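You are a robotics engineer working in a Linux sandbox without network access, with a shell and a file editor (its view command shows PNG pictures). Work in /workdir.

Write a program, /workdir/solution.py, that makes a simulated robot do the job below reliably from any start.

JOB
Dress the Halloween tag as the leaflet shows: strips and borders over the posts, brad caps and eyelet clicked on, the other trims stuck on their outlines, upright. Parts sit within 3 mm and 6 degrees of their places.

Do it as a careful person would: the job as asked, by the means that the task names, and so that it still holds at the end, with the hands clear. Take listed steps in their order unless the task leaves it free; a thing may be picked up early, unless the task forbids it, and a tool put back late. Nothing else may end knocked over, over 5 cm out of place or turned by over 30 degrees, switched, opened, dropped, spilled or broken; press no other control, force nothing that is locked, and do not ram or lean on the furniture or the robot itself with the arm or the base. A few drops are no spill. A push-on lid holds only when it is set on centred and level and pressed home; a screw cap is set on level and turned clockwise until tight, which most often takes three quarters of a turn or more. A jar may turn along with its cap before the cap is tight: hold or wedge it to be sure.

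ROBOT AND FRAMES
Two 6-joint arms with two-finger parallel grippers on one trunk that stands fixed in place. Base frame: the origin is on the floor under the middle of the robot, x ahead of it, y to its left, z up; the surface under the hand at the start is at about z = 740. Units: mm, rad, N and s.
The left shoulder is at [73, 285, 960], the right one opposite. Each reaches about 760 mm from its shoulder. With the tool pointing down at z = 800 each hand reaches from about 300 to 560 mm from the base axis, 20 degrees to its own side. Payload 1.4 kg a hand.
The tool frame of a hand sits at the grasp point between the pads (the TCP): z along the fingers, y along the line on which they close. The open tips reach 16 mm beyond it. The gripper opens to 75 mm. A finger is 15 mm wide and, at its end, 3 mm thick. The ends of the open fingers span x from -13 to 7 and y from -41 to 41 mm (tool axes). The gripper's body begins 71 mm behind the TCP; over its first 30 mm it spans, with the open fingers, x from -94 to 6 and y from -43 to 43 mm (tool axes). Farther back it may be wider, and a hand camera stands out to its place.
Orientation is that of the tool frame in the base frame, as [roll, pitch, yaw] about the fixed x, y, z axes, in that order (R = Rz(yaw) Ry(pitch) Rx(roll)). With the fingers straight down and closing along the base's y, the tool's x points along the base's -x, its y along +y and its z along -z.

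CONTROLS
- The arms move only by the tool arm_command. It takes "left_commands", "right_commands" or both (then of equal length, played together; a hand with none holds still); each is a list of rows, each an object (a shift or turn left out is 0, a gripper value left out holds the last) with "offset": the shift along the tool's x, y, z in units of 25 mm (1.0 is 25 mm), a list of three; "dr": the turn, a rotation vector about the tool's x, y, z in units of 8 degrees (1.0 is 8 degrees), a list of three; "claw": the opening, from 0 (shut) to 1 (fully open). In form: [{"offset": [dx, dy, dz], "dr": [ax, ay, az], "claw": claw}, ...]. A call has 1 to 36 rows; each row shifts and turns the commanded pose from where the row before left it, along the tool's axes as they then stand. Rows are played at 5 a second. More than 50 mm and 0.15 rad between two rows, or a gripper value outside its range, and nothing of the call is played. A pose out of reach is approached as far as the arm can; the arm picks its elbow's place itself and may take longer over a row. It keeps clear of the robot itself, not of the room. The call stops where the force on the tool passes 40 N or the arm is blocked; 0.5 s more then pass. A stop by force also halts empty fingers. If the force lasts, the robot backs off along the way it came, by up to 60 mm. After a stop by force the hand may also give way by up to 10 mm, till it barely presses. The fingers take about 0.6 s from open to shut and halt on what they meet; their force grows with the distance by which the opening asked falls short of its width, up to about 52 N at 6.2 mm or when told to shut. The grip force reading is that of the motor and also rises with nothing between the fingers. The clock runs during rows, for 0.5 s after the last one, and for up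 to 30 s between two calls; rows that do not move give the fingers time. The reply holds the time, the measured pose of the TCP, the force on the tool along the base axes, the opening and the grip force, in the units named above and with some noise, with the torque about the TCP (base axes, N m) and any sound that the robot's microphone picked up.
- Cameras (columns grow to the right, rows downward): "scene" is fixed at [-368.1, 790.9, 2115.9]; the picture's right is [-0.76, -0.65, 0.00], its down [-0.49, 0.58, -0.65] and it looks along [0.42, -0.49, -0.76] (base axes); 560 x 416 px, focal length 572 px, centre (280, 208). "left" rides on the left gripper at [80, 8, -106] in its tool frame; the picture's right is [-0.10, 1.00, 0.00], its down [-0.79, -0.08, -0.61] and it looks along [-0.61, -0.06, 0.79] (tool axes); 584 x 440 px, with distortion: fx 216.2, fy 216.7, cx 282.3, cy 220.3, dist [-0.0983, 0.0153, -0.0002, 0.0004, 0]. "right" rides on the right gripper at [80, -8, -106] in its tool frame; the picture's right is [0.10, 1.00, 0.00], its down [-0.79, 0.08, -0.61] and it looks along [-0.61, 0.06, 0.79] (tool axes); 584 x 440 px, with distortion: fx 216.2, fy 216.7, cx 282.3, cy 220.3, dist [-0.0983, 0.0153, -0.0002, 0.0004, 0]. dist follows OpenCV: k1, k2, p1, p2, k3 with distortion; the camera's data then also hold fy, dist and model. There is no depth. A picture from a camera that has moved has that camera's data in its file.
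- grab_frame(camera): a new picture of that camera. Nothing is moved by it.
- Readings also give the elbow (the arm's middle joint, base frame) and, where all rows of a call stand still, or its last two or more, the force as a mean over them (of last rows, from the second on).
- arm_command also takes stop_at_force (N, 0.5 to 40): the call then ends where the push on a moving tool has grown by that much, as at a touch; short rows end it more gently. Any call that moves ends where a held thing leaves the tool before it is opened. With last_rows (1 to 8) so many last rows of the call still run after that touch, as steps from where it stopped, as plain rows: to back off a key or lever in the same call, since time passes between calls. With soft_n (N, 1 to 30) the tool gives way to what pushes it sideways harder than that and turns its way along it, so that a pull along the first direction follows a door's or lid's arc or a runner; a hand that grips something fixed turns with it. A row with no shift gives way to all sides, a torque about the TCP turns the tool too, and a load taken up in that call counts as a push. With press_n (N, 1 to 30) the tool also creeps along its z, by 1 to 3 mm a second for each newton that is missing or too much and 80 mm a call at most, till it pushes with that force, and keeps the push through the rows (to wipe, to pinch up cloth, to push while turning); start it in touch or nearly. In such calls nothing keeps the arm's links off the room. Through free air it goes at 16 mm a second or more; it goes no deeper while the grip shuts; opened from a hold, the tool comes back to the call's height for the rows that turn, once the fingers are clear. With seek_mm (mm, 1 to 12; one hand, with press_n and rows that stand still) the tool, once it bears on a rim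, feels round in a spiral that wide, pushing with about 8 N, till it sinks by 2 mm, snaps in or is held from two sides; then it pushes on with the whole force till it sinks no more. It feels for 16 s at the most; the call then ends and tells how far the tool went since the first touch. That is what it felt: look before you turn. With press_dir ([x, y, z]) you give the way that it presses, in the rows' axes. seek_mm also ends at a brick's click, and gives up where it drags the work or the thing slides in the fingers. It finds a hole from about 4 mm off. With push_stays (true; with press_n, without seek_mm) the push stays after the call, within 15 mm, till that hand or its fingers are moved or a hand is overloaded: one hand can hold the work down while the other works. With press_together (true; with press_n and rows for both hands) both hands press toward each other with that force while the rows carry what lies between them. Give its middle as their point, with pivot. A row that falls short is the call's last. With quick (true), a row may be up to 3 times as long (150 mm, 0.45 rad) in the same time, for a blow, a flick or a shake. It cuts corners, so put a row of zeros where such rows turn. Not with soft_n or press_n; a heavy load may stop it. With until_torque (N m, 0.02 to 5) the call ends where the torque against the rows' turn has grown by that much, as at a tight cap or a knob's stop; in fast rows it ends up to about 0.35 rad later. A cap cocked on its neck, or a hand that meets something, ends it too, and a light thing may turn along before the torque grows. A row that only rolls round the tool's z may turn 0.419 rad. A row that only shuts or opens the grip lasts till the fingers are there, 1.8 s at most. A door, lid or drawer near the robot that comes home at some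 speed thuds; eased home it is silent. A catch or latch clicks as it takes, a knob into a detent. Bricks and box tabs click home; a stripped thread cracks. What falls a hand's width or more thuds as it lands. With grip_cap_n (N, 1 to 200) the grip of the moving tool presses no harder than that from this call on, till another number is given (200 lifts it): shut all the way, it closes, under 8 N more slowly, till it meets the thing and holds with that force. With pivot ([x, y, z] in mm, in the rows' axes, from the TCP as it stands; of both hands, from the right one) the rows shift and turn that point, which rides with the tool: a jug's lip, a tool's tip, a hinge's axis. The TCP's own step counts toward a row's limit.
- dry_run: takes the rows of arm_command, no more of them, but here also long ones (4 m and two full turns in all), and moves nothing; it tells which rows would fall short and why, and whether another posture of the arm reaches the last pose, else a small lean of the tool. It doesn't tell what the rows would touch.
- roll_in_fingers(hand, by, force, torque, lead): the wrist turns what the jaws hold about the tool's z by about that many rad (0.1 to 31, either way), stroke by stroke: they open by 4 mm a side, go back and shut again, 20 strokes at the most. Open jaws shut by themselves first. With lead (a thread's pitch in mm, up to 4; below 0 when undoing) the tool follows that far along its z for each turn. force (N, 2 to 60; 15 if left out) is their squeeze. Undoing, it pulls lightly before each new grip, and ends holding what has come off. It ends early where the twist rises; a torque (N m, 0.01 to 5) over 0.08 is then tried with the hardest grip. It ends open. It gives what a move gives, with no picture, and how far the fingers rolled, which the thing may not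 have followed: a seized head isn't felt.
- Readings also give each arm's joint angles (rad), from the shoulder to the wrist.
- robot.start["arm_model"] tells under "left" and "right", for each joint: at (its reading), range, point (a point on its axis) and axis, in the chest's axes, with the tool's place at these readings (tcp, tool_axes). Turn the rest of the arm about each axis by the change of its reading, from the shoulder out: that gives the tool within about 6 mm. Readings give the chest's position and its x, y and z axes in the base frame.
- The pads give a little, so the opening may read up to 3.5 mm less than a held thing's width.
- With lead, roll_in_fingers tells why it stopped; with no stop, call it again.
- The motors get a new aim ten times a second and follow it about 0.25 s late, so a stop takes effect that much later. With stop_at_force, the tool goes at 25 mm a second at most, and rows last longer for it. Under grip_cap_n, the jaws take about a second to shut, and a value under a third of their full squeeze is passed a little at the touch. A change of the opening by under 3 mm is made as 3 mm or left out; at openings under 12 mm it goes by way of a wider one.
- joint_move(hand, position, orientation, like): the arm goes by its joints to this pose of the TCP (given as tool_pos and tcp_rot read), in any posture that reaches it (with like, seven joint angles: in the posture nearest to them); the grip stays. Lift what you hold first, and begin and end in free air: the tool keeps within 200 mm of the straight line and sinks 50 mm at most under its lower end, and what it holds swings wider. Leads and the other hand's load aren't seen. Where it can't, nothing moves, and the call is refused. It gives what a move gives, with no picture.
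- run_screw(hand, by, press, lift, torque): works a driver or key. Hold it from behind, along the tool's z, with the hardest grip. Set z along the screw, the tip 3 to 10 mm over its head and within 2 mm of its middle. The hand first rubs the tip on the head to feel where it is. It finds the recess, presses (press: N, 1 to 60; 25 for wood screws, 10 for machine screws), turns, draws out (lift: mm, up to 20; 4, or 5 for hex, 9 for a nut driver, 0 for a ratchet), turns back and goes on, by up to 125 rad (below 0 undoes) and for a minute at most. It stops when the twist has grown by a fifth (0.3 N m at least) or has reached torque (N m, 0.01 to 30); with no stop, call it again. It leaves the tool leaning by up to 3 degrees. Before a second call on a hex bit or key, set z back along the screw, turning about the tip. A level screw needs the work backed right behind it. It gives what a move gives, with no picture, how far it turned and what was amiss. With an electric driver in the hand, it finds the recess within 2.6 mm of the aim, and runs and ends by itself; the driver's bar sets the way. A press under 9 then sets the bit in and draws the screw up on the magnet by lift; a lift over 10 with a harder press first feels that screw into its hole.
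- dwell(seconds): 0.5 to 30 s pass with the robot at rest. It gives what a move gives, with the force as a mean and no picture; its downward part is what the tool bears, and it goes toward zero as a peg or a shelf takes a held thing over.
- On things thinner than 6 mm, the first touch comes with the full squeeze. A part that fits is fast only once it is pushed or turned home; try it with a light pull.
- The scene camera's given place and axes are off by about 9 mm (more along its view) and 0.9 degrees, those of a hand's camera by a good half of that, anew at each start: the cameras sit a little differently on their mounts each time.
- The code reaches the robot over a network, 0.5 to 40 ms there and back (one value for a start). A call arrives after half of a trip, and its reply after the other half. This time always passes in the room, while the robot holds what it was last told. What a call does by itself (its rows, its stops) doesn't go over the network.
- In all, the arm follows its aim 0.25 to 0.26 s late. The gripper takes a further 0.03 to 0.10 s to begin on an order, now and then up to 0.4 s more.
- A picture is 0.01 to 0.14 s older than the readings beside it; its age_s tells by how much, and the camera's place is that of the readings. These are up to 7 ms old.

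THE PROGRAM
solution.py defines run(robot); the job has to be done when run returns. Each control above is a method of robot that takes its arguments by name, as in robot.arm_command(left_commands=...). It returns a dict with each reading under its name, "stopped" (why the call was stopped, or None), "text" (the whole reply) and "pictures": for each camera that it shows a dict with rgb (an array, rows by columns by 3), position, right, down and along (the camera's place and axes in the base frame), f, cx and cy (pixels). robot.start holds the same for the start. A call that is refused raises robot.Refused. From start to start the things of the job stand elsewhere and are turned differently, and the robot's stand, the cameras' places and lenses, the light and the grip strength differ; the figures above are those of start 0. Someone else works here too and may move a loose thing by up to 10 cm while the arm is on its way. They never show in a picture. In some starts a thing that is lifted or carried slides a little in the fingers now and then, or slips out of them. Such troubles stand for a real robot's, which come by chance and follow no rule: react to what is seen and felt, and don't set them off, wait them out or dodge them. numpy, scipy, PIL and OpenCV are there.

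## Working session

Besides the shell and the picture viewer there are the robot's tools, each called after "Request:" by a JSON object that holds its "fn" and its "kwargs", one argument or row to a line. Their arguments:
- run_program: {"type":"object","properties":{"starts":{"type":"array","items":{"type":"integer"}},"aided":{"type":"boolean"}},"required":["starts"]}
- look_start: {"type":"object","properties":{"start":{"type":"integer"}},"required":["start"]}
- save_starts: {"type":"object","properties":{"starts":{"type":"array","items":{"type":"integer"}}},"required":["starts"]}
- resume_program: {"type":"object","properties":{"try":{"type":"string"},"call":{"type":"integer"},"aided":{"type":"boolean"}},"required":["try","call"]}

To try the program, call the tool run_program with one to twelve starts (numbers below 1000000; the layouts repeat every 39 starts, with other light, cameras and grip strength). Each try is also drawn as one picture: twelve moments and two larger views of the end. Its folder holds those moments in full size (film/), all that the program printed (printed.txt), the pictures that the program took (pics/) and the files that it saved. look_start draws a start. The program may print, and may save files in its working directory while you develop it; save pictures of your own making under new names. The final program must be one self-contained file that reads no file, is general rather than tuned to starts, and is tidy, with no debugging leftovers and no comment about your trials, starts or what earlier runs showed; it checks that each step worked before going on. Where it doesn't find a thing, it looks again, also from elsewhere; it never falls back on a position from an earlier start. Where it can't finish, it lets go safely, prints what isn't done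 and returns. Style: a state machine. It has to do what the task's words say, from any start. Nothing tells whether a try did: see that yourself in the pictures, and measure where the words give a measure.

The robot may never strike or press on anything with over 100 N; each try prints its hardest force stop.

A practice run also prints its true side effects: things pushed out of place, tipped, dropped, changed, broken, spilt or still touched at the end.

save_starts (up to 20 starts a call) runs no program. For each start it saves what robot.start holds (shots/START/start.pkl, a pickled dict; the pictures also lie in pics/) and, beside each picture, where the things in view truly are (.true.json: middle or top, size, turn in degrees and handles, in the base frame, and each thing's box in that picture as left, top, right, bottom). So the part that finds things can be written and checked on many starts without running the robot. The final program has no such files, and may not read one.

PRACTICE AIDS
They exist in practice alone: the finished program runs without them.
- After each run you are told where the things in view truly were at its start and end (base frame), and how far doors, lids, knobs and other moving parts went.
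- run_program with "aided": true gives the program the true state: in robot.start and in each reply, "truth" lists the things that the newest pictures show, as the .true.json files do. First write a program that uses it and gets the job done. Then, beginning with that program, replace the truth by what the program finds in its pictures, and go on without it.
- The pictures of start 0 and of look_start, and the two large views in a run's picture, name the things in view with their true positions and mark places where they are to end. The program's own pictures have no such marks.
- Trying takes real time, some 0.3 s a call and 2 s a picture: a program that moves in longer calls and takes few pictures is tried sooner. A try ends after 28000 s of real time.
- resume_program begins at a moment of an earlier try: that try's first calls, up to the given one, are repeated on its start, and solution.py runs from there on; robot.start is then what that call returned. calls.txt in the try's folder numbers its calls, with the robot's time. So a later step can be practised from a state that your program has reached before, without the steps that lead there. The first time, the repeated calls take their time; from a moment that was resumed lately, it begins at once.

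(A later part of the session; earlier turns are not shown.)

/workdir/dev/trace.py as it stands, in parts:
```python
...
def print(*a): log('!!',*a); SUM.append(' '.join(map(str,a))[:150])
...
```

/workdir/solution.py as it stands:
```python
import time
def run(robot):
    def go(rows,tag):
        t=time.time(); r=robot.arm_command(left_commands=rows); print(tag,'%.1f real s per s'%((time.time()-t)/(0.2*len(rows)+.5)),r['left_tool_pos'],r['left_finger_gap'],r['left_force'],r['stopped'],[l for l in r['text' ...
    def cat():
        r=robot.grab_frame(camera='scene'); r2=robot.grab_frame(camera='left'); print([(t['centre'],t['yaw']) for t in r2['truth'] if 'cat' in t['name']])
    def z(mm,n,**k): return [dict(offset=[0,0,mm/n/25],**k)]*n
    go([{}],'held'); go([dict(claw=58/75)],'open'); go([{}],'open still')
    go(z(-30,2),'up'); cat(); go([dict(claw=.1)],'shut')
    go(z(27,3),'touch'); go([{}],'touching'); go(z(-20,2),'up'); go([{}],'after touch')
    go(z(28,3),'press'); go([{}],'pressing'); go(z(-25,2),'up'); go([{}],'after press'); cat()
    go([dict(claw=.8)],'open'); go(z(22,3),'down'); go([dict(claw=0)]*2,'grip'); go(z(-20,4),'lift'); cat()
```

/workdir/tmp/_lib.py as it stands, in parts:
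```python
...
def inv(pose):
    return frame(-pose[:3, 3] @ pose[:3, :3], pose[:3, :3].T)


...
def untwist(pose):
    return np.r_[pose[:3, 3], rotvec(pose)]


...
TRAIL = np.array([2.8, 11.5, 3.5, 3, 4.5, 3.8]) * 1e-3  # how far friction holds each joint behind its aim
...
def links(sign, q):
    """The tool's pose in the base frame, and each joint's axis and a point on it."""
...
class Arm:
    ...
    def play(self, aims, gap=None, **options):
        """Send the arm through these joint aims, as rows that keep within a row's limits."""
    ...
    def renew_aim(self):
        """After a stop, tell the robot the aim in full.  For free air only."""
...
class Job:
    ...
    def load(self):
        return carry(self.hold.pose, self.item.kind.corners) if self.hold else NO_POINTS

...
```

```bash
cd /workdir && cat runs/025_start1/printed.txt | cut -c1-200 | head -50; cd tools; python c2.py | cut -c1-200
```

```text
first True
[0.36, 0.75, 1.44, 0.65, 1.56, 0.03]
jm 0 0.7 dq [  -0.3    0.4    1.5   -2.9    0.5    1.6] lag [   0.3   -0.4   -1.5    2.9   -0.5   -1.6] None
jm 15 0.8 dq [  10.8    1.6   19.3  -20.7    9.0    6.5] lag [   4.5   13.0   -5.8    8.7    5.5    6.9] None
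jm 20 0.7 dq [   5.7    5.1   -3.7    3.7    2.6    2.6] lag [   3.9   12.8    2.9   -0.0    7.9    9.3] None
jm 22 0.7 dq [   2.6    3.9    1.7    1.6    4.9    7.4] lag [   3.3   10.9    3.2   -3.6    5.0    3.9] None
jm 24 0.7 dq [   0.9   -0.4    2.3   -3.9   -0.6    0.8] lag [   4.4   13.4    2.8   -1.7    7.7    5.1] None
jm 26 0.7 dq [   1.5    1.4    2.0   -4.3    0.5    1.5] lag [   4.8   14.0    2.9    0.6    9.2    5.7] None
jm 28 0.7 dq [   2.7    4.9    1.5   -1.3    0.9    0.8] lag [   4.1   11.1    3.4   -0.0   10.3    6.9] None
jm 28 0.7 dq [  -0.4   -0.0    0.1   -0.1   -1.1   -0.4] lag [   4.5   11.2    3.3    0.1   11.4    7.2] None
jm 28 0.7 dq [   0.1   -0.2    0.8   -0.6    0.0    0.1] lag [   4.4   11.3    2.6    0.6   11.3    7.1] None
jm 10 0.8 dq [  -7.2   -3.9   -8.0   18.8   -3.4   -6.9] lag [  -6.4   -2.7   -7.5   -0.2   -3.3   -4.0] None
jm 0 0.7 dq [ -11.9   -0.1  -15.5   13.5   -4.5   -5.7] lag [  -4.4  -12.6   -2.0   -3.6   -8.7   -8.3] None
jm -2 0.7 dq [  -2.4    0.0   -0.9    0.8   -5.3   -8.1] lag [  -4.0  -14.7   -3.1   -2.4   -5.4   -2.2] None
jm -4 0.7 dq [  -1.5   -1.0    0.6    0.5   -0.4   -1.5] lag [  -4.5  -15.6   -5.6   -0.9   -7.0   -2.7] None
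jm -6 0.7 dq [  -2.7   -5.4   -3.9   -0.8   -1.9   -0.8] lag [  -3.8  -12.3   -3.7    1.9   -7.1   -4.0] None
jm -6 0.8 dq [   0.0    0.0    0.0    0.0    0.0    0.0] lag [  -3.8  -12.3   -3.7    1.9   -7.1   -4.0] None
jm -20 0.7 dq [ -14.9   -7.9  -12.8   14.7  -16.8  -16.2] lag [  -2.9  -18.4   -4.9    1.3   -4.3   -1.8] None
jm -22 0.7 dq [  -1.2   -0.7   -7.2    5.0   -0.3   -1.2] lag [  -3.7  -19.6    0.3   -1.7   -6.0   -2.6] None
t: 17.0
left_tool_pos: [267.9, 59.6, 962.3]
left_tcp_rot: [3.14, 0.011, 3.138]
left_force: [0.1, 0.2, -0.2]
left_ft_torque: [0.01, 0.02, 0.02]
left_finger_gap: 75.2
left_finger_force: 0.1
left_joint angles: [0.766, 0.286, 0.0, 1.566, 1.285, 1.578, 0.763]
left_elbow: [128.1, 234.2, 1213.2]
right_tool_pos: [497.3, -140.4, 823.2]
right_tcp_rot: [3.114, 0.3, -2.815]
right_force: [0.5, -0.4, -0.8]
right_ft_torque: [0.03, -0.06, -0.03]
right_finger_gap: 75.2
right_finger_force: 0.0
right_joint angles: [0.34, 0.749, 0.0, 1.415, 0.677, 1.546, 0.012]
right_elbow: [248.1, -232.9, 1152.9]
chest position:
row 0 dq [  14.1   -0.2   17.5  -23.5   12.5   17.3] lag [   4.2    2.5    4.8   -0.3    3.4    2.1]
row 15 dq [  13.6    2.8    9.9   -6.7    9.1   14.0] lag [   5.6   14.7    9.9   -8.6    9.3    3.2]
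row 20 dq [   5.4    6.9    2.5   -4.3    3.5    2.4] lag [   5.2   12.8   12.4   -9.3   10.8    5.8]
row 22 dq [   0.4   -0.9    8.7   -5.9   -2.0    0.4] lag [   6.7   15.7    5.7   -5.4   14.8    7.3]
row 24 dq [   7.5    6.4    2.2    0.0   13.6    3.4] lag [   1.3   11.3    5.5   -7.5    3.2    5.9]
row 26 dq [  -1.2    2.4    1.5   -5.0   -2.6    4.6] lag [   4.5   10.9    6.0   -4.4    7.8    3.3]
row 28 dq [   4.2    5.1    0.9    1.3    5.7    0.3] lag [   2.3    7.8    7.1   -7.8    4.1    5.0]
row 28.01 dq [   0.2    0.1   -0.3    0.1    0.1    0.2] lag [   2.1    7.7    7.4   -7.9    4.1    4.8]
row 28.02 dq [   0.0    0.0    0.0    0.0    0.0    0.0] lag [   2.1    7.7    7.4   -7.9    4.1    4.8]
row 28.03 dq [   0.0    0.0    0.0    0.0    0.0    0.0] lag [   2.1    7.7    7.4   -7.9    4.1    4.8]
row 10 dq [ -11.8   -3.2   -4.7    8.4   -9.2   -7.5] lag [  -4.1   -7.1   -6.0    1.7   -4.7   -5.7]
row 0 dq [ -14.0   -0.7  -14.8   16.2  -12.0  -17.3] lag [  -0.2  -16.5   -1.2   -4.5   -2.8    1.6]
row -2 dq [   0.1    1.1   -9.0    6.0    1.1    0.1] lag [  -2.3  -19.5    5.8   -8.5   -5.9   -0.6]
j0 +1 steer n112 lag 1.9 sd 1.6 | b [-1.13 -0.19  0.28  0.19] sd 1.3 | by arm 2.0 2.5 2.2 1.3 1.9 3.1 1.5 1.4
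j0 +1 other n 45 lag 2.6 sd 1.3 | b [ 2.67 -0.31 -0.14  0.2 ] sd 1.0 | by arm 2.1 2.7 3.5 2.2 2.0 3.1 2.3 2.7
j0 -1 steer n111 lag -1.7 sd 1.8 | b [-2.87 -0.53  0.43  0.22] sd 1.5 | by arm -2.5 -1.3 -1.2 -1.7 -2.7 -1.1 -1.8 -1.4
j0 -1 other n 52 lag -2.3 sd 1.6 | b [-1.52  0.05  0.01 -0.05] sd 1.6 | by arm -2.7 -1.2 -3.1 -1.2 -2.6 -2.0 -1.8 -2.8
j1 +1 steer n 65 lag 7.8 sd 5.7 | b [-1.01  0.52  0.17  0.45] sd 5.3 | by arm 6.8 8.7 8.1 9.3 0.7 9.7 9.2 7.5
j1 +1 other n104 lag 11.6 sd 3.0 | b [ 1.03 -0.12  0.17  0.87] sd 2.3 | by arm 10.7 12.2 11.5 12.3 9.7 13.5 10.9 12.0
j1 -1 steer n 82 lag -11.6 sd 3.7 | b [-10.72  -0.39   0.08  -0.08] sd 3.6 | by arm -12.6 -11.8 -12.1 -8.8 -13.5 -13.1 -9.6 -10.9
j2 +1 steer n 78 lag 0.0 sd 3.8 | b [ 7.13 -0.39  0.5  -1.37] sd 3.0 | by arm -0.3 1.0 0.1 -1.0 0.8 -0.0 -0.7 0.2
j2 +1 other n 81 lag 2.5 sd 3.4 | b [ 6.22 -0.26  0.31 -1.07] sd 3.0 | by arm 1.8 3.1 1.2 2.2 3.3 2.1 3.0 3.0
j2 -1 steer n 86 lag -1.8 sd 4.0 | b [-6.52 -0.06  0.59  1.39] sd 3.2 | by arm -1.2 -1.1 -2.3 -2.4 -2.5 -3.1 0.5 -2.5
j2 -1 other n 11 lag -0.0 sd 7.0 | b [-14.27   0.03   0.55   2.56] sd 6.1 | by arm -0.2 1.5 -5.1 -5.8 3.3 -0.1
j3 +1 steer n101 lag -0.2 sd 3.7 | b [ 1.4  -0.65  0.71 -2.44] sd 2.9 | by arm 0.3 -0.3 -0.3 -1.6 0.0 -0.7 -1.1 2.1
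j3 -1 steer n108 lag -0.8 sd 3.7 | b [-1.76 -0.55  0.52 -3.42] sd 3.0 | by arm -0.9 -1.3 -0.5 0.1 -1.7 -1.5 -0.3 -0.0
j3 -1 other n106 lag -2.7 sd 4.2 | b [ 1.08 -0.37  0.46 -6.35] sd 3.4 | by arm -1.9 -2.5 -2.5 -1.0 -4.7 -2.0 -3.8 -3.3
j4 +1 steer n106 lag 3.3 sd 2.5 | b [ 3.62 -0.3   0.15 -0.04] sd 2.3 | by arm 2.0 3.4 3.7 2.9 4.3 3.7 3.9 2.7
j4 +1 other n 42 lag 5.0 sd 2.8 | b [ 7.77 -0.58  0.01  1.  ] sd 2.2 | by arm 6.3 6.1 5.7 6.2 2.3 4.4 5.1 4.0
j4 -1 steer n104 lag -3.1 sd 3.1 | b [-4.3  -0.41  0.2   2.25] sd 2.8 | by arm -4.5 -2.6 -3.4 -1.7 -2.7 -3.4 -3.8 -2.6
j4 -1 other n 48 lag -4.6 sd 3.0 | b [-8.36 -0.41 -0.07  1.69] sd 2.8 | by arm -6.0 -4.2 -5.2 -3.3 -4.0 -4.7 -6.2 -3.6
j5 +1 steer n100 lag 2.4 sd 2.4 | b [ 2.43 -0.5   0.27  1.02] sd 1.9 | by arm 1.6 2.6 2.0 2.8 2.3 2.4 2.3 3.1
j5 +1 other n 46 lag 3.3 sd 2.6 | b [ 3.06 -0.36  0.18  3.67] sd 2.3 | by arm 2.1 1.7 4.3 5.0 5.2 3.7 2.9 3.0
j5 -1 steer n101 lag -2.9 sd 2.1 | b [-3.34 -0.36  0.16 -0.39] sd 2.0 | by arm -3.4 -2.3 -3.0 -2.8 -3.2 -2.8 -3.5 -2.3
j5 -1 other n 44 lag -4.1 sd 2.0 | b [-5.02 -0.1  -0.05  0.01] sd 2.0 | by arm -4.9 -3.3 -5.4 -4.7 -3.9 -3.6 -2.0 -4.8
```

```bash
cd /workdir/tools && cat > q1.py <<'E'
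from lib import *
np.set_printoptions(precision=2,suppress=True,linewidth=220)
D=[]
for s in (1,2,5,6):
    REC,out=pickle.load(open(f'/workdir/runs/026_start{s}/ctl.pkl','rb'))
    D+=[r for r in REC if r['what']!='low']
sg=np.array([-1 if r['side']=='left' else 1 for r in D])
dq=np.array([r['q']-r['q0'] for r in D]); lag=np.array([r['a']-r['q'] for r in D]); A=np.array([r['a'] for r in D])
res=(lag-np.sign(dq)*TRAIL)*1e3; ok=abs(dq)>1.5e-3
T=np.array([links(s,a)[0] for s,a in zip(sg,A)]); R=Rotation.from_matrix(T[:,:3,:3])
feat={'euler':R.as_euler('xyz'),'rotvec':R.as_rotvec(),'quat':R.as_quat(),'pos':T[:,:3,3]/1000,'joint':A,'mat':T[:,:3,:3].reshape(-1,9)}
for name,F in feat.items():
    for k in range(F.shape[1]):
        best=[]
        for j in range(6):
            m=ok[:,j]; r=res[m,j]-res[m,j].mean()
            f=np.arange(20,2200,.25)
            p=abs(np.exp(2j*np.pi*f[:,None]*F[m,k])@r)**2/(r@r)
            best.append((p.max(),1/f[p.argmax()]))
        print(name,k,' '.join('%4.0f@%.4f'%b for b in best))
E
python q1.py
```

```text
euler 0    9@0.0031    9@0.0005   12@0.0494    9@0.0009    6@0.0009    7@0.0005
euler 1   11@0.0019    7@0.0009    7@0.0023    9@0.0005    9@0.0025    9@0.0018
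euler 2    7@0.0006    8@0.0010    8@0.0012   10@0.0011    9@0.0006    9@0.0021
rotvec 0    8@0.0036   10@0.0014    9@0.0008    8@0.0005   10@0.0005   10@0.0005
rotvec 1   11@0.0006    8@0.0017    9@0.0006   10@0.0007    9@0.0005   10@0.0008
rotvec 2    8@0.0008   10@0.0010    9@0.0015    8@0.0037    8@0.0006   10@0.0005
quat 0   10@0.0191    8@0.0052    8@0.0005   10@0.0005    8@0.0204    9@0.0029
quat 1   11@0.0090    7@0.0040    8@0.0005    8@0.0005   10@0.0430    7@0.0007
quat 2    7@0.0081    8@0.0010    9@0.0019    9@0.0021    5@0.0006    7@0.0056
quat 3    8@0.0020    7@0.0005    7@0.0007    7@0.0006   12@0.0012    7@0.0011
pos 0   12@0.0310    7@0.0005    7@0.0007    8@0.0050    7@0.0005   11@0.0005
pos 1   14@0.0005    7@0.0007    9@0.0019    9@0.0012    7@0.0005    9@0.0012
pos 2    5@0.0100    5@0.0067    4@0.0024    6@0.0258    4@0.0011    5@0.0009
joint 0   12@0.0010    7@0.0081    7@0.0007    7@0.0016   11@0.0054    8@0.0006
joint 1   11@0.0065    9@0.0076    7@0.0006    7@0.0009   10@0.0013    7@0.0015
joint 2   10@0.0018    8@0.0008    9@0.0017    8@0.0005    8@0.0013    9@0.0010
joint 3   12@0.0008    7@0.0028    8@0.0023   10@0.0046   10@0.0010    9@0.0018
joint 4   13@0.0005    8@0.0005   10@0.0007    9@0.0012   11@0.0005    8@0.0011
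joint 5   10@0.0058    8@0.0035   12@0.0010    8@0.0032    8@0.0080   10@0.0094
mat 0   10@0.0005   10@0.0005    8@0.0023    8@0.0009   10@0.0005   11@0.0012
mat 1    9@0.0028    7@0.0005    8@0.0018    9@0.0006   10@0.0370    9@0.0019
mat 2   10@0.0006    8@0.0030    7@0.0006    9@0.0012    8@0.0005    7@0.0010
mat 3   11@0.0396    8@0.0050    7@0.0008    8@0.0005   11@0.0396    9@0.0013
mat 4   10@0.0022   12@0.0034    9@0.0006    8@0.0367   16@0.0133   12@0.0094
mat 5    8@0.0005   11@0.0005    7@0.0022    7@0.0073   10@0.0019    9@0.0006
mat 6    8@0.0006    8@0.0007    7@0.0005    7@0.0019    8@0.0021    8@0.0157
mat 7    6@0.0009    7@0.0325    7@0.0500    7@0.0488    8@0.0190    8@0.0027
mat 8    8@0.0012    6@0.0026    7@0.0023   10@0.0005   10@0.0357    7@0.0006
```

```bash
cd /workdir && cat > dev/e13.py <<'E'
import pickle
np.set_printoptions(precision=1,suppress=True,linewidth=220,formatter={'float':lambda v:'%5.1f'%v})
def run(robot):
    R=Arm(robot,'right'); u=np.array([1,1,1,-1,1,1])*1e-3; REC=[]
    base=np.array([0.0,0.45,1.45,0.9,1.5,0.0])
    R.play([base-u*60]); R.play([base-u*30]); R.play([base])
    for step,rows,calls in ((.03,1,10),(.1,1,12),(.3,1,12),(1,1,12),(3,1,12),(.03,10,8),(.1,10,8),(.3,10,8)):
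        L=[]
        for c in range(calls):
            R.play([R.aim+u*step*(k+1) for k in range(rows)]); L.append((R.aim-R.q)*1e3)
        L=np.array(L); REC.append((step,rows,L)); print(step,rows,'mean',L.mean(0),'sd',L.std(0),'sd of change',np.diff(L,axis=0).std(0))
    pickle.dump(REC,open('rec.pkl','wb'))
E
cat src/*.py dev/e13.py | sed 's/^def run(robot):\n    Job/XX/' > solution.py
```

```text
(no output)
```

Request:
{"fn": "run_program", "kwargs": {
  "starts": [0,1]
}}

```text
start 0: the program ran to its end; ended at 107 s after 85 calls; force stops 0; side effects: none; picture: runs/034_start0/film.png
truly, at the start (base frame, mm): glitter strip middle [390.0, 90.0, 757.0], turned -90.0 degrees; glitter strip middle [390.0, -120.0, 757.0], turned -90.0 degrees; pumpkin border middle [490.0, 215.0, 757.0], turned -90.0 degrees; bone border middle [425.0, 215.0, 757.0], turned -90.0 degrees; cat picture middle [350.0, 215.0, 759.0], turned -90.0 degrees; poison label middle [485.0, -205.0, 760.0], turned -90.0 degrees; venom label middle [485.0, -285.0, 760.0], turned -90.0 degrees; paper rosette middle [383.0, -196.0, 755.0], turned -39.0 degrees; paper rosette middle [352.0, -312.0, 755.0], turned -60.0 degrees; paper rosette middle [395.0, -284.0, 755.0], turned -72.0 degrees; chipboard bat middle [266.0, 215.0, 760.0], turned -90.0 degrees; brad cap middle [284.0, -222.0, 754.0], turned 178.0 degrees; brad cap middle [287.0, -164.0, 754.0], turned 36.0 degrees; brad cap middle [333.0, -174.0, 754.0], turned 35.0 degrees; brad cap middle [313.0, -414.0, 746.0], turned 134.0 degrees; tufted eyelet middle [256.0, -314.0, 757.0], turned -168.0 degrees
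truly, at the end (base frame, mm): glitter strip middle [390.0, 90.0, 757.0], turned -90.0 degrees; glitter strip middle [390.0, -120.0, 757.0], turned -90.0 degrees; pumpkin border middle [490.0, 215.0, 757.0], turned -90.0 degrees; bone border middle [425.0, 215.0, 757.0], turned -90.0 degrees; cat picture middle [350.0, 215.0, 759.0], turned -90.0 degrees; poison label middle [485.0, -205.0, 760.0], turned -90.0 degrees; venom label middle [485.0, -285.0, 760.0], turned -90.0 degrees; paper rosette middle [383.0, -196.0, 755.0], turned -39.0 degrees; paper rosette middle [352.0, -312.0, 755.0], turned -60.0 degrees; paper rosette middle [395.0, -284.0, 755.0], turned -72.0 degrees; chipboard bat middle [266.0, 215.0, 760.0], turned -90.0 degrees; brad cap middle [284.0, -222.0, 754.0], turned 178.0 degrees; brad cap middle [287.0, -164.0, 754.0], turned 36.0 degrees; brad cap middle [333.0, -174.0, 754.0], turned 35.0 degrees; brad cap middle [313.0, -414.0, 746.0], turned 134.0 degrees; tufted eyelet middle [256.0, -314.0, 757.0], turned -168.0 degrees
0.03 1 mean [  4.8  14.1  -2.2  -4.7   8.1   6.0] sd [  0.1   0.1   0.3   0.3   0.1   0.1] sd of change [  0.1   0.0   0.2   0.2   0.0   0.1]
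0.1 1 mean [  4.3  12.3  -0.7  -5.8   9.3   5.6] sd [  0.1   1.1   0.8   1.7   0.3   0.1] sd of change [  0.2   1.0   1.0   1.7   0.2   0.2]
0.3 1 mean [  4.4  12.7  -3.1   0.8  10.1   5.9] sd [  0.7   1.0   1.2   1.4   0.9   0.7] sd of change [  0.4   0.9   1.6   1.6   0.2   0.4]
1 1 mean [  4.7  11.3  -3.0  -1.0   7.3   5.0] sd [  0.7   1.5   1.7   2.9   1.5   1.9] sd of change [  0.8   1.7   2.1   2.0   0.9   1.6]
3 1 mean [  4.5  13.4  -2.7  -0.5   8.4   4.5] sd [  1.6   3.2   2.8   2.0   2.3   2.4] sd of change [  2.2   4.1   2.3   2.1   3.7   3.5]
0.03 10 mean [  5.0  16.8  -1.6  -1.9  10.6   7.2] sd [  0.4   0.6   0.9   1.0   0.8   1.1] sd of change [  0.2   0.8   1.2   1.2   0.2   0.7]
0.1 10 mean [  9.3   4.9   8.5  -7.1  15.3  11.2] sd [  1.7   6.8   6.6   5.4   1.8   2.4] sd of change [  0.7   4.1   2.9   4.1   0.5   0.7]
0.3 10 mean [ 13.2  -9.0  22.3 -12.4  23.5  13.3] sd [  0.9   3.9   2.9   3.3   2.8   2.5] sd of change [  1.3   3.7   3.0   4.8   3.3   3.8]

start 1: the program ran to its end; ended at 105 s after 85 calls; force stops 0; side effects: none; picture: runs/034_start1/film.png
truly, at the start (base frame, mm): glitter strip middle [490.0, 90.0, 757.0], turned -90.0 degrees; glitter strip middle [490.0, -120.0, 757.0], turned -90.0 degrees; pumpkin border middle [590.0, 215.0, 757.0], turned -90.0 degrees; bone border middle [525.0, 215.0, 757.0], turned -90.0 degrees; cat picture middle [450.0, 215.0, 759.0], turned -90.0 degrees; poison label middle [585.0, -205.0, 760.0], turned -90.0 degrees; venom label middle [585.0, -285.0, 760.0], turned -90.0 degrees; paper rosette middle [461.0, -214.0, 755.0], turned -107.0 degrees; paper rosette middle [510.0, -245.0, 763.0], turned -90.0 degrees; paper rosette middle [469.0, -293.0, 755.0],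 turned -46.0 degrees; chipboard bat middle [366.0, 215.0, 760.0], turned -90.0 degrees; brad cap middle [398.0, -302.0, 754.0], turned -24.0 degrees; brad cap middle [403.0, -247.0, 754.0], turned -5.0 degrees; brad cap middle [352.0, -143.0, 754.0], turned -141.0 degrees; brad cap middle [287.0, -314.0, 746.0], turned -93.0 degrees; tufted eyelet middle [339.0, -43.0, 757.0], turned -45.0 degrees
truly, at the end (base frame, mm): glitter strip middle [490.0, 90.0, 757.0], turned -90.0 degrees; glitter strip middle [490.0, -120.0, 757.0], turned -90.0 degrees; pumpkin border middle [590.0, 215.0, 757.0], turned -90.0 degrees; bone border middle [525.0, 215.0, 757.0], turned -90.0 degrees; cat picture middle [450.0, 215.0, 759.0], turned -90.0 degrees; poison label middle [585.0, -205.0, 760.0], turned -90.0 degrees; venom label middle [585.0, -285.0, 760.0], turned -90.0 degrees; paper rosette middle [461.0, -214.0, 755.0], turned -107.0 degrees; paper rosette middle [510.0, -245.0, 763.0], turned -90.0 degrees; paper rosette middle [469.0, -293.0, 755.0], turned -46.0 degrees; chipboard bat middle [366.0, 215.0, 760.0], turned -90.0 degrees; brad cap middle [398.0, -302.0, 754.0], turned -24.0 degrees; brad cap middle [403.0, -247.0, 754.0], turned -5.0 degrees; brad cap middle [352.0, -143.0, 754.0], turned -141.0 degrees; brad cap middle [287.0, -314.0, 746.0], turned -93.0 degrees; tufted eyelet middle [339.0, -43.0, 757.0], turned -45.0 degrees
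0.03 1 mean [  0.2   7.2  11.9  -5.2   8.4   3.6] sd [  0.4   0.3   0.5   0.4   1.1   0.4] sd of change [  0.3   0.4   0.5   0.5   0.7   0.2]
0.1 1 mean [  1.5   6.9   4.0  -0.7   8.5   3.5] sd [  1.3   0.7   3.3   2.0   1.0   0.5] sd of change [  1.2   1.1   3.0   2.6   0.4   0.6]
0.3 1 mean [  3.4   7.9  -1.0   1.4  11.3   3.5] sd [  0.7   2.1   2.7   2.6   0.9   0.8] sd of change [  0.4   1.9   2.0   2.1   0.3   0.9]
1 1 mean [  5.3   6.1   5.9  -4.3  10.6   3.1] sd [  0.9   1.6   2.7   1.7   2.6   1.7] sd of change [  1.5   1.9   1.8   1.6   2.5   1.6]
3 1 mean [  3.8  10.5   4.2  -2.8   8.6   2.2] sd [  1.0   2.4   3.0   1.9   2.5   2.1] sd of change [  1.3   3.2   3.5   2.8   3.2   3.1]
0.03 10 mean [  6.3  13.5   0.9  -1.9  13.1   1.8] sd [  0.3   0.9   0.9   0.5   0.8   1.2] sd of change [  0.1   0.5   0.9   0.7   0.2   0.7]
0.1 10 mean [  8.2   0.8  10.8  -8.5  13.1   6.4] sd [  1.8   6.8   6.1   3.3   2.1   2.1] sd of change [  1.1   3.1   2.2   1.8   2.3   0.6]
0.3 10 mean [ 12.7  -9.7  27.2 -12.2  22.8  13.3] sd [  1.6   3.1   2.1   2.1   3.0   2.2] sd of change [  1.9   3.1   2.7   3.8   3.7   3.7]
```

```bash
cd /workdir/tools && cat > q2.py <<'E'
from lib import *
np.set_printoptions(precision=2,suppress=True,linewidth=220,formatter={'float':lambda v:'%6.2f'%v})
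REC=pickle.load(open('/workdir/runs/034_start0/rec.pkl','rb'))
u=np.array([1,1,1,-1,1,1])*1e-3; aim=np.array([0.0,0.45,1.45,0.9,1.5,0.0]); qp=None
for step,rows,L in REC:
    r=untwist(inv(links(1,aim)[0])@links(1,aim+u*step)[0]); print(step,rows,'row mm',r[:3],'mrad',r[3:]*1e3)
    for l in L:
        aim=aim+u*step*rows; q=aim-l*1e-3
        if qp is not None and (rows>1 or step==1):
            d=untwist(inv(links(1,qp)[0])@links(1,q)[0]); print('   lag',l,' moved mm',d[:3],'mrad',d[3:]*1e3)
        qp=q
E
python q2.py; sed -n 60,64p ../runs/034_start0/calls.txt | cut -c1-400
```

```text
0.03 1 row mm [  0.01   0.01   0.02] mrad [  0.02   0.03   0.00]
0.1 1 row mm [  0.03   0.03   0.06] mrad [  0.07   0.11   0.01]
0.3 1 row mm [  0.08   0.08   0.19] mrad [  0.20   0.32   0.04]
1 1 row mm [  0.28   0.26   0.62] mrad [  0.68   1.06   0.12]
   lag [  4.08   9.60  -3.94   3.09   5.68   2.69]  moved mm [  0.89   0.01   2.45] mrad [  6.08   4.76   3.36]
   lag [  4.27  10.68  -2.58   1.70   4.41   2.93]  moved mm [ -0.03   0.01  -0.09] mrad [  2.00  -0.00  -0.00]
   lag [  4.79  11.65  -1.94   1.11   5.24   3.47]  moved mm [  0.03   0.19   0.11] mrad [  0.00  -0.00  -0.00]
   lag [  5.34  12.54  -1.17   0.41   6.49   5.17]  moved mm [  0.03   0.19   0.11] mrad [ -0.40   0.08  -1.11]
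   lag [  5.11  12.53  -6.46   2.80   7.03   4.83]  moved mm [  1.56   0.38   1.70] mrad [  0.06   3.98   0.45]
   lag [  6.11  13.58  -5.12   1.42   8.03   5.83]  moved mm [ -0.03   0.01  -0.09] mrad [ -0.00  -0.00  -0.00]
   lag [  4.35   8.97  -3.73  -3.33   7.89   6.26]  moved mm [  1.71   0.87   1.90] mrad [  0.28   9.12  -1.44]
   lag [  4.62   9.84  -3.74  -3.15   8.65   6.57]  moved mm [  0.10   0.28   0.30] mrad [  0.00  -0.00  -0.00]
   lag [  4.79   9.70  -1.68  -5.15   9.04   8.68]  moved mm [  0.06   0.19   0.20] mrad [  0.35   1.13  -1.82]
   lag [  5.48  11.81  -2.07  -4.73   9.29   7.49]  moved mm [ -0.03   0.11  -0.09] mrad [  0.65  -1.13   1.82]
   lag [  4.52  12.50  -3.14  -2.05   7.60   3.62]  moved mm [ -0.09   0.55   0.70] mrad [  2.04  -1.20   2.94]
   lag [  3.33  12.78  -0.30  -4.04   7.88   2.55]  moved mm [ -0.25   0.91  -0.06] mrad [  0.00  -0.00  -0.00]
3 1 row mm [  0.86   0.79   1.85] mrad [  2.11   3.11   0.32]
0.03 10 row mm [  0.01   0.01   0.02] mrad [  0.02   0.03   0.00]
   lag [  4.56  16.22  -0.94  -1.83   9.25   5.21]  moved mm [  0.13   0.10   0.07] mrad [  0.00  -0.00  -0.00]
   lag [  4.85  16.76  -1.81  -1.20   9.55   5.50]  moved mm [  0.15  -0.01   0.16] mrad [ -0.00   0.00   0.00]
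   lag [  4.95  16.30  -1.06  -2.24  10.43   7.50]  moved mm [  0.15   0.09   0.17] mrad [ -0.59   1.08  -1.87]
   lag [  4.76  16.81  -1.88  -1.61  10.58   7.33]  moved mm [  0.15   0.19   0.17] mrad [ -0.00  -0.00  -0.00]
   lag [  4.81  17.34  -2.73  -0.99  10.81   7.39]  moved mm [  0.15   0.09   0.17] mrad [ -0.00   0.00  -0.00]
   lag [  5.09  17.96  -3.31  -0.72  11.10   7.68]  moved mm [  0.13  -0.00   0.07] mrad [ -0.00  -0.00  -0.00]
   lag [  5.44  16.26  -0.59  -3.45  11.57   8.17]  moved mm [  0.06  -0.01   0.19] mrad [ -0.05   2.01  -0.09]
   lag [  5.73  16.95  -0.87  -3.55  11.86   8.46]  moved mm [  0.10   0.00  -0.03] mrad [  0.00   0.00  -0.00]
0.1 10 row mm [  0.03   0.03   0.06] mrad [  0.08   0.10   0.01]
   lag [  6.25  16.52  -1.19   0.26  11.98   6.94]  moved mm [ -0.44   0.16   0.98] mrad [  0.64  -2.09   2.00]
   lag [  8.05  11.87  -0.30  -1.00  13.51   8.62]  moved mm [  1.06  -0.39   2.07] mrad [  0.00   5.99   0.25]
   lag [  8.15  11.96   2.25  -0.64  14.44   9.74]  moved mm [ -0.70   0.40   0.12] mrad [ -0.29  -1.96  -1.04]
   lag [  9.21   0.23  11.12 -10.83  15.47  11.73]  moved mm [  1.60  -0.22   2.85] mrad [  0.66  14.03  -0.56]
   lag [  9.35  -0.30  12.65 -12.85  15.28  11.70]  moved mm [  0.33   0.18   0.43] mrad [  1.05   1.99   0.26]
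   lag [ 10.62  -0.61  14.83 -13.73  16.36  12.97]  moved mm [ -0.23  -0.11   0.27] mrad [  0.00   0.00  -0.00]
   lag [ 10.43   0.04  13.34  -9.86  16.98  13.03]  moved mm [ -0.19   0.47   0.80] mrad [ -0.05  -1.99  -0.26]
   lag [ 11.98  -0.90  15.47  -8.08  18.03  14.59]  moved mm [ -0.75  -0.23   0.63] mrad [ -0.00  -2.00  -0.08]
0.3 10 row mm [  0.09   0.08   0.18] mrad [  0.24   0.29   0.01]
   lag [ 13.29   0.27  15.99  -6.63  19.38  11.94]  moved mm [  0.17   0.65   1.33] mrad [  1.17  -0.16   4.02]
   lag [ 13.93  -8.91  22.98 -17.45  22.16  14.35]  moved mm [  2.66   0.76   3.43] mrad [  0.46  16.06  -1.30]
   lag [ 12.95  -8.95  24.00 -13.40  24.57  15.65]  moved mm [ -0.35   1.63   1.82] mrad [ -0.58  -1.92  -2.18]
   lag [ 11.62  -9.92  23.26 -10.82  20.17   9.44]  moved mm [  0.76   0.91   2.42] mrad [  6.37   1.82   5.07]
   lag [ 12.65  -7.61  19.77  -8.61  23.05  11.48]  moved mm [  1.28   0.74   1.65] mrad [ -0.26   2.03  -0.90]
   lag [ 14.16 -12.58  22.10 -13.02  25.85  14.80]  moved mm [  2.05   0.40   2.98] mrad [  0.49  10.06  -1.60]
   lag [ 14.59 -11.10  24.94 -13.34  28.64  17.26]  moved mm [ -0.23   1.08   0.72] mrad [ -0.51  -0.94  -1.97]
   lag [ 12.39 -13.21  25.12 -15.72  23.84  11.23]  moved mm [  1.87   1.12   2.44] mrad [  7.00   6.88   4.08]
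60 45.3 s arm_command
61 46.0 s arm_command
62 48.5 s arm_command
63 51.1 s arm_command
64 53.6 s arm_command
```

```bash
cd /workdir/tools && cat > q2.py <<'E'
from lib import *
np.set_printoptions(precision=2,suppress=True,linewidth=220,formatter={'float':lambda v:'%6.1f'%v})
for s in (0,1):
  REC=pickle.load(open(f'/workdir/runs/034_start{s}/rec.pkl','rb'))
  u=np.array([1,1,1,-1,1,1])*1e-3; aim=np.array([0.0,0.45,1.45,0.9,1.5,0.0]); qp=None
  for step,rows,L in REC:
    for k,l in enumerate(L):
        aim=aim+u*step*rows; q=aim-l*1e-3+TRAIL*np.array([1.5,1,-.5,-1,1.8,1.2])
        if k%4==3 or (rows>1 and step>.05):
            d=untwist(inv(links(1,q)[0])@links(1,aim)[0]); print(step,rows,'aim-real mm',d[:3],'mrad',d[3:]*1e3)
E
python q2.py
```

```text
0.03 1 aim-real mm [  -0.2    0.2    1.0] mrad [  -0.2    0.4    0.9]
0.03 1 aim-real mm [  -0.2    0.2    1.0] mrad [  -0.2    0.5    0.9]
0.1 1 aim-real mm [  -0.2   -0.2    0.8] mrad [   1.1   -1.0    0.9]
0.1 1 aim-real mm [  -0.2   -0.2    0.9] mrad [   1.4   -0.6    0.9]
0.1 1 aim-real mm [   0.4    0.1   -0.4] mrad [   0.7    1.8    1.1]
0.3 1 aim-real mm [   0.6   -0.1    0.2] mrad [   1.5    3.1    1.3]
0.3 1 aim-real mm [   0.6   -0.2   -0.1] mrad [   2.3    4.4    1.4]
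0.3 1 aim-real mm [   1.0    0.1    0.4] mrad [   3.1    5.7    1.6]
1 1 aim-real mm [   1.2    0.7    0.4] mrad [  -1.9    5.1   -0.2]
1 1 aim-real mm [  -1.0    0.2   -1.0] mrad [   0.4   -3.8    1.4]
1 1 aim-real mm [   0.5   -0.5    0.8] mrad [   0.1    1.6   -1.1]
3 1 aim-real mm [   0.0    0.7   -0.4] mrad [   1.5   -1.9   -0.8]
3 1 aim-real mm [   0.1   -0.1    0.1] mrad [  -1.1    3.3    2.0]
3 1 aim-real mm [   1.4   -0.1    1.7] mrad [   1.2    6.3    0.4]
0.03 10 aim-real mm [   1.2   -0.2    1.9] mrad [   2.7    6.4    2.4]
0.03 10 aim-real mm [   1.1    0.1    2.2] mrad [   3.6    5.6    2.5]
0.1 10 aim-real mm [   1.9    0.2    1.8] mrad [   3.8    8.7    0.6]
0.1 10 aim-real mm [   1.1    0.8    0.3] mrad [   4.5    3.6    0.4]
0.1 10 aim-real mm [   2.1    0.7    0.8] mrad [   5.6    6.6    1.5]
0.1 10 aim-real mm [   0.9    1.2   -1.4] mrad [   5.6   -6.5    2.3]
0.1 10 aim-real mm [   0.8    1.3   -1.3] mrad [   5.4   -7.5    2.1]
0.1 10 aim-real mm [   1.4    1.6   -1.0] mrad [   6.1   -6.5    2.1]
0.1 10 aim-real mm [   1.9    1.4   -1.2] mrad [   7.0   -3.6    2.4]
0.1 10 aim-real mm [   2.9    1.9   -1.2] mrad [   7.8   -0.6    2.5]
0.3 10 aim-real mm [   3.7    2.1   -0.7] mrad [   9.0    2.4   -1.3]
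0.3 10 aim-real mm [   2.0    2.1   -2.4] mrad [  10.8  -10.8    0.3]
0.3 10 aim-real mm [   3.3    1.2   -2.4] mrad [  13.8   -6.0    2.6]
0.3 10 aim-real mm [   3.5    1.1   -3.0] mrad [   9.8   -4.9   -2.3]
0.3 10 aim-real mm [   3.1    1.1   -2.9] mrad [  12.5   -4.2   -1.2]
0.3 10 aim-real mm [   2.1    1.5   -4.1] mrad [  14.4  -11.4    0.6]
0.3 10 aim-real mm [   3.3    1.3   -3.0] mrad [  17.4   -7.7    2.7]
0.3 10 aim-real mm [   2.4    0.9   -3.7] mrad [  12.8  -11.7   -1.2]
0.03 1 aim-real mm [   3.5   -1.8    0.9] mrad [   2.5    7.2    3.3]
0.03 1 aim-real mm [   3.4   -1.9    0.9] mrad [   0.5    6.4    3.2]
0.1 1 aim-real mm [   1.8   -1.5   -0.9] mrad [   0.8    3.9    3.1]
0.1 1 aim-real mm [   1.2   -0.2   -1.3] mrad [   1.3    1.6   -1.9]
0.1 1 aim-real mm [   1.1   -1.1   -1.4] mrad [   2.3    1.9    0.2]
0.3 1 aim-real mm [   1.4   -1.0   -0.7] mrad [   3.1    3.2    0.3]
0.3 1 aim-real mm [   0.5   -0.7   -1.6] mrad [   3.5    2.6   -0.8]
0.3 1 aim-real mm [  -0.6   -0.5   -2.6] mrad [   4.3   -6.2   -1.1]
1 1 aim-real mm [   0.7    0.1   -0.5] mrad [  -1.0   -1.7   -3.6]
1 1 aim-real mm [   1.9    0.2   -0.8] mrad [   1.7    0.5   -3.3]
1 1 aim-real mm [   1.5   -0.1   -0.8] mrad [   5.1    2.6   -1.0]
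3 1 aim-real mm [   2.7   -0.9    1.8] mrad [   4.5    8.1   -0.2]
3 1 aim-real mm [   2.2   -0.3    1.2] mrad [   3.0    7.5   -3.7]
3 1 aim-real mm [   1.7   -0.2    0.8] mrad [   3.4    6.6   -5.3]
0.03 10 aim-real mm [   1.6   -0.2    1.1] mrad [   4.3    5.8   -5.3]
0.03 10 aim-real mm [   1.4   -0.1    1.5] mrad [   5.8    5.8   -3.4]
0.1 10 aim-real mm [   2.1    0.1    1.7] mrad [   6.3    6.9   -4.3]
0.1 10 aim-real mm [   0.8    0.5   -0.6] mrad [   0.9   -1.2   -1.6]
0.1 10 aim-real mm [   0.5    0.5   -1.4] mrad [   1.7   -4.3   -1.7]
0.1 10 aim-real mm [   0.8    0.5   -2.1] mrad [   2.5   -6.3   -1.7]
0.1 10 aim-real mm [   1.3    1.2   -1.5] mrad [   3.2   -5.3   -1.7]
0.1 10 aim-real mm [   1.5    1.3   -1.9] mrad [   4.0   -4.4   -1.6]
0.1 10 aim-real mm [   1.9    1.3   -3.0] mrad [   4.8   -8.4   -1.7]
0.1 10 aim-real mm [   2.4    1.9   -2.5] mrad [   5.6   -7.5   -1.7]
0.3 10 aim-real mm [   4.6    2.1   -0.9] mrad [   8.0    0.4   -1.4]
0.3 10 aim-real mm [   3.7    2.4   -2.1] mrad [   8.8   -5.8    0.5]
0.3 10 aim-real mm [   4.9    1.6   -1.4] mrad [  13.8    1.0    2.8]
0.3 10 aim-real mm [   5.1    0.9   -2.0] mrad [  16.6    0.0   -3.1]
0.3 10 aim-real mm [   5.1    0.9   -1.8] mrad [  13.3   -2.2    1.9]
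0.3 10 aim-real mm [   5.5    1.1   -1.7] mrad [  15.8    0.6    2.0]
0.3 10 aim-real mm [   4.1    0.1   -3.5] mrad [   9.8   -6.5    0.8]
0.3 10 aim-real mm [   3.8    0.5   -4.1] mrad [  12.3   -5.8    0.8]
```

```bash
cd /workdir && grep -h "  dry" runs/03*/trace.txt | sort | uniq -c | sort -rn | head -8 | cut -c1-400; grep -rh -A12 "row.* short\|falls\|would" runs/0[012]*/printed.txt | head -30 | cut -c1-400
```

```text
(no output)
```

```bash
cd /workdir && cat > dev/e14.py <<'E'
import pickle
np.set_printoptions(precision=1,suppress=True,linewidth=220,formatter={'float':lambda v:'%5.1f'%v})
def jm(arm):
    arm.aim_known=False; arm.renew_aim()
def run(robot):
    R=Arm(robot,'right'); u=np.array([1,1,1,-1,1,1])*1e-3; REC=[]
    base=np.array([0.0,0.45,1.45,0.9,1.5,0.0])
    def lag(tag):
        L=[]
        for way in (1,-1):
            R.play([base-way*u*40]); R.play([base-way*u*20,base-way*u*5,base]); L.append((R.aim-R.q)*1e3)
        d=untwist(inv(links(1,base-np.mean(L,0)*1e-3)[0])@links(1,base)[0])
        print('%-22s'%tag,'mid',np.mean(L,0),'half',(L[0]-L[1])/2,'mm',d[:3],'mrad',d[3:]*1e3)
    R.play([base]); lag('first'); 
    print(robot.dry_run(right_commands=[{'offset':[0,0,1]}])['text'][:300]); print(robot.dry_run(right_commands=[{'offset':[-30,0,0]}])['text'][:500])
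    jm(R); lag('jm'); lag('again'); lag('again')
    for k in range(2): R.play([base]*36)
    lag('72 still rows'); jm(R)
    for step in (.1,.3,1,3):
        R.play([base+u*step*(k+1) for k in range(36)]); R.play([base+u*step*(k+37) for k in range(36)]); R.play([base]); lag('72 rows of %.1f'%step); jm(R)
    for k in range(6): R.play([base+np.array([.5,-.2,.3,-.3,.2,1.0]),base])
    lag('6 long trips'); jm(R); lag('jm')
E
cat src/*.py dev/e14.py > solution.py
```

```text
(no output)
```

Request:
{"fn": "run_program", "kwargs": {
  "starts": [0,1]
}}

```text
start 0: the program ran to its end; ended at 150 s after 74 calls; force stops 0; side effects: none; picture: runs/035_start0/film.png
truly, at the start (base frame, mm): glitter strip middle [390.0, 90.0, 757.0], turned -90.0 degrees; glitter strip middle [390.0, -120.0, 757.0], turned -90.0 degrees; pumpkin border middle [490.0, 215.0, 757.0], turned -90.0 degrees; bone border middle [425.0, 215.0, 757.0], turned -90.0 degrees; cat picture middle [350.0, 215.0, 759.0], turned -90.0 degrees; poison label middle [485.0, -205.0, 760.0], turned -90.0 degrees; venom label middle [485.0, -285.0, 760.0], turned -90.0 degrees; paper rosette middle [383.0, -196.0, 755.0], turned -39.0 degrees; paper rosette middle [352.0, -312.0, 755.0], turned -60.0 degrees; paper rosette middle [395.0, -284.0, 755.0], turned -72.0 degrees; chipboard bat middle [266.0, 215.0, 760.0], turned -90.0 degrees; brad cap middle [284.0, -222.0, 754.0], turned 178.0 degrees; brad cap middle [287.0, -164.0, 754.0], turned 36.0 degrees; brad cap middle [333.0, -174.0, 754.0], turned 35.0 degrees; brad cap middle [313.0, -414.0, 746.0], turned 134.0 degrees; tufted eyelet middle [256.0, -314.0, 757.0], turned -168.0 degrees
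truly, at the end (base frame, mm): glitter strip middle [390.0, 90.0, 757.0], turned -90.0 degrees; glitter strip middle [390.0, -120.0, 757.0], turned -90.0 degrees; pumpkin border middle [490.0, 215.0, 757.0], turned -90.0 degrees; bone border middle [425.0, 215.0, 757.0], turned -90.0 degrees; cat picture middle [350.0, 215.0, 759.0], turned -90.0 degrees; poison label middle [485.0, -205.0, 760.0], turned -90.0 degrees; venom label middle [485.0, -285.0, 760.0], turned -90.0 degrees; paper rosette middle [383.0, -196.0, 755.0], turned -39.0 degrees; paper rosette middle [352.0, -312.0, 755.0], turned -60.0 degrees; paper rosette middle [395.0, -284.0, 755.0], turned -72.0 degrees; chipboard bat middle [266.0, 215.0, 760.0], turned -90.0 degrees; brad cap middle [284.0, -222.0, 754.0], turned 178.0 degrees; brad cap middle [287.0, -164.0, 754.0], turned 36.0 degrees; brad cap middle [333.0, -174.0, 754.0], turned 35.0 degrees; brad cap middle [313.0, -414.0, 746.0], turned 134.0 degrees; tufted eyelet middle [256.0, -314.0, 757.0], turned -168.0 degrees
first                  mid [  0.5   0.7  -4.9   1.1  -1.9  -0.5] half [  1.6  14.0   8.9  -5.5   3.2   2.0] mm [ -1.3   0.6  -0.7] mrad [ -2.0  -3.0  -1.3]
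every row is in reach
right hand would fall short: row 1 (row 1: joint 4 at its end (1 is at the shoulder); short by 657.0 mm and 0.0 rad; no clear posture reaches the last pose from here)
jm                     mid [  1.2  -3.9   1.5  -2.2   2.2  -0.4] half [  2.6  13.9   2.4  -0.4   6.3   2.4] mm [ -0.6   0.2  -1.0] mrad [  1.8  -4.5  -1.8]
again                  mid [  0.2  -1.3  -6.2   4.8   2.4   0.2] half [  2.6  11.5   9.5  -7.2   4.9   3.9] mm [ -1.2  -0.2  -1.8] mrad [  2.4  -2.6  -0.2]
again                  mid [ -2.8  -1.9  -1.1   0.9  -1.5   0.2] half [  3.4  14.4   5.9  -4.2   6.5   5.5] mm [ -0.5  -0.9  -1.0] mrad [ -0.6  -2.3   2.7]
72 still rows          mid [  0.0  -3.9  -0.2   2.3   0.7  -3.4] half [  3.2  10.7   7.3  -3.9   7.7   4.9] mm [ -0.2  -0.1  -1.6] mrad [  0.7  -1.9  -3.6]
72 rows of 0.1         mid [  3.7 -21.3  18.2  -6.9   4.9   5.9] half [  3.4  15.7  -0.1  -1.8   7.9   2.3] mm [  1.2   1.3  -4.2] mrad [  3.7  -9.8   1.7]
72 rows of 0.3         mid [ -2.8  -1.8  -3.7  -0.3   1.0   1.6] half [  3.1  14.5  -0.3   0.3   6.8   6.7] mm [ -1.7  -1.2  -1.4] mrad [  1.9  -5.9   3.9]
72 rows of 1.0         mid [ -5.2  -2.7   1.6  -3.3   0.0  -4.0] half [  5.3  10.6  10.0  -7.3   9.7   9.4] mm [ -0.7  -2.3  -0.7] mrad [  1.8  -4.7   0.6]
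72 rows of 3.0         mid [  1.6  -3.9  -5.3   2.0  -2.5   2.0] half [  3.8  10.7  -0.3   0.9   7.9   2.6] mm [ -2.0   1.3  -2.5] mrad [ -3.0  -7.1   0.1]
6 long trips           mid [  2.6  -7.6   9.8  -8.8   0.7   1.0] half [  3.2  12.6   4.6  -3.5   6.3   5.0] mm [  0.1   1.1  -0.6] mrad [ -0.1  -6.5  -1.9]
jm                     mid [  2.0  -1.9   2.6  -3.0   0.3   2.8] half [  1.6  13.8   5.3  -5.8   2.9   3.9] mm [ -0.1   0.9  -0.0] mrad [ -0.3  -2.2   0.8]

start 1: the program ran to its end; ended at 148 s after 74 calls; force stops 0; side effects: none; picture: runs/035_start1/film.png
truly, at the start (base frame, mm): glitter strip middle [490.0, 90.0, 757.0], turned -90.0 degrees; glitter strip middle [490.0, -120.0, 757.0], turned -90.0 degrees; pumpkin border middle [590.0, 215.0, 757.0], turned -90.0 degrees; bone border middle [525.0, 215.0, 757.0], turned -90.0 degrees; cat picture middle [450.0, 215.0, 759.0], turned -90.0 degrees; poison label middle [585.0, -205.0, 760.0], turned -90.0 degrees; venom label middle [585.0, -285.0, 760.0], turned -90.0 degrees; paper rosette middle [461.0, -214.0, 755.0], turned -107.0 degrees; paper rosette middle [510.0, -245.0, 763.0], turned -90.0 degrees; paper rosette middle [469.0, -293.0, 755.0], turned -46.0 degrees; chipboard bat middle [366.0, 215.0, 760.0], turned -90.0 degrees; brad cap middle [398.0, -302.0, 754.0], turned -24.0 degrees; brad cap middle [403.0, -247.0, 754.0], turned -5.0 degrees; brad cap middle [352.0, -143.0, 754.0], turned -141.0 degrees; brad cap middle [287.0, -314.0, 746.0], turned -93.0 degrees; tufted eyelet middle [339.0, -43.0, 757.0], turned -45.0 degrees
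truly, at the end (base frame, mm): glitter strip middle [490.0, 90.0, 757.0], turned -90.0 degrees; glitter strip middle [490.0, -120.0, 757.0], turned -90.0 degrees; pumpkin border middle [590.0, 215.0, 757.0], turned -90.0 degrees; bone border middle [525.0, 215.0, 757.0], turned -90.0 degrees; cat picture middle [450.0, 215.0, 759.0], turned -90.0 degrees; poison label middle [585.0, -205.0, 760.0], turned -90.0 degrees; venom label middle [585.0, -285.0, 760.0], turned -90.0 degrees; paper rosette middle [461.0, -214.0, 755.0], turned -107.0 degrees; paper rosette middle [510.0, -245.0, 763.0], turned -90.0 degrees; paper rosette middle [469.0, -293.0, 755.0], turned -46.0 degrees; chipboard bat middle [366.0, 215.0, 760.0], turned -90.0 degrees; brad cap middle [398.0, -302.0, 754.0], turned -24.0 degrees; brad cap middle [403.0, -247.0, 754.0], turned -5.0 degrees; brad cap middle [352.0, -143.0, 754.0], turned -141.0 degrees; brad cap middle [287.0, -314.0, 746.0], turned -93.0 degrees; tufted eyelet middle [339.0, -43.0, 757.0], turned -45.0 degrees
first                  mid [  0.1  -7.6   1.1  -2.9   1.6  -2.3] half [  2.7   8.4   7.0  -3.7   5.4   5.5] mm [ -1.5  -0.2  -2.5] mrad [  1.5  -9.4  -3.1]
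every row is in reach
right hand would fall short: row 1 (row 1: the arm can't take that pose from this posture; short by 658.0 mm and 0.0 rad; no clear posture reaches the last pose from here)
jm                     mid [  2.1  -1.5  -2.1  -0.7   3.6   1.9] half [  4.1  17.6   1.7  -1.2   8.9   5.4] mm [ -1.1   0.4  -0.9] mrad [  2.9  -4.1  -0.3]
again                  mid [  1.0  -1.5   3.0  -3.7  -0.5   2.0] half [  0.8  12.5   4.3  -1.4   7.1   0.2] mm [ -0.1   0.6   0.2] mrad [ -0.8  -2.2   0.9]
again                  mid [ -2.7  -4.8   3.4  -1.7  -1.7  -0.2] half [  2.9  15.5   3.7  -1.9   3.8   3.7] mm [ -0.0  -0.8  -1.2] mrad [ -0.8  -3.3   2.2]
72 still rows          mid [ -0.6   0.1  -5.4   1.8  -0.6  -1.6] half [  3.9  17.8   2.4  -0.6   6.1   6.1] mm [ -1.4  -0.2  -1.1] mrad [ -0.4  -3.5  -1.2]
72 rows of 0.1         mid [  5.2 -18.4  19.4  -8.6   8.3   5.9] half [  2.9  13.3   4.9  -0.8   3.7   0.3] mm [  1.8   1.3  -2.7] mrad [  6.6  -7.1   0.4]
72 rows of 0.3         mid [ -2.8  -2.1  -4.6   2.1   3.8  -0.3] half [  4.9  15.0   1.1   1.5   7.9   5.6] mm [ -1.4  -1.7  -1.8] mrad [  4.8  -4.8   2.1]
72 rows of 1.0         mid [ -3.0  -4.3   3.5  -4.3   1.9  -1.3] half [  1.9  15.5   4.0  -2.1   4.1   1.8] mm [ -0.5  -1.6  -0.8] mrad [  2.9  -5.2   1.1]
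72 rows of 3.0         mid [  2.4  -0.6  -5.3   3.7  -0.3   2.2] half [  3.3  14.4   3.8  -0.1   6.7   4.6] mm [ -1.0   1.3  -1.3] mrad [ -1.1  -2.1  -0.2]
6 long trips           mid [  0.5  -6.7   7.3  -5.7  -0.5  -0.9] half [  1.5  14.3   4.4  -1.5   4.2   3.4] mm [  0.1   0.3  -0.9] mrad [ -0.6  -5.0  -1.8]
jm                     mid [ -0.7  -2.8   1.6  -2.2  -0.5  -2.2] half [  0.8  14.0   5.5  -2.5   4.7   0.8] mm [ -0.4  -0.3  -0.7] mrad [ -0.2  -3.5  -1.8]
```

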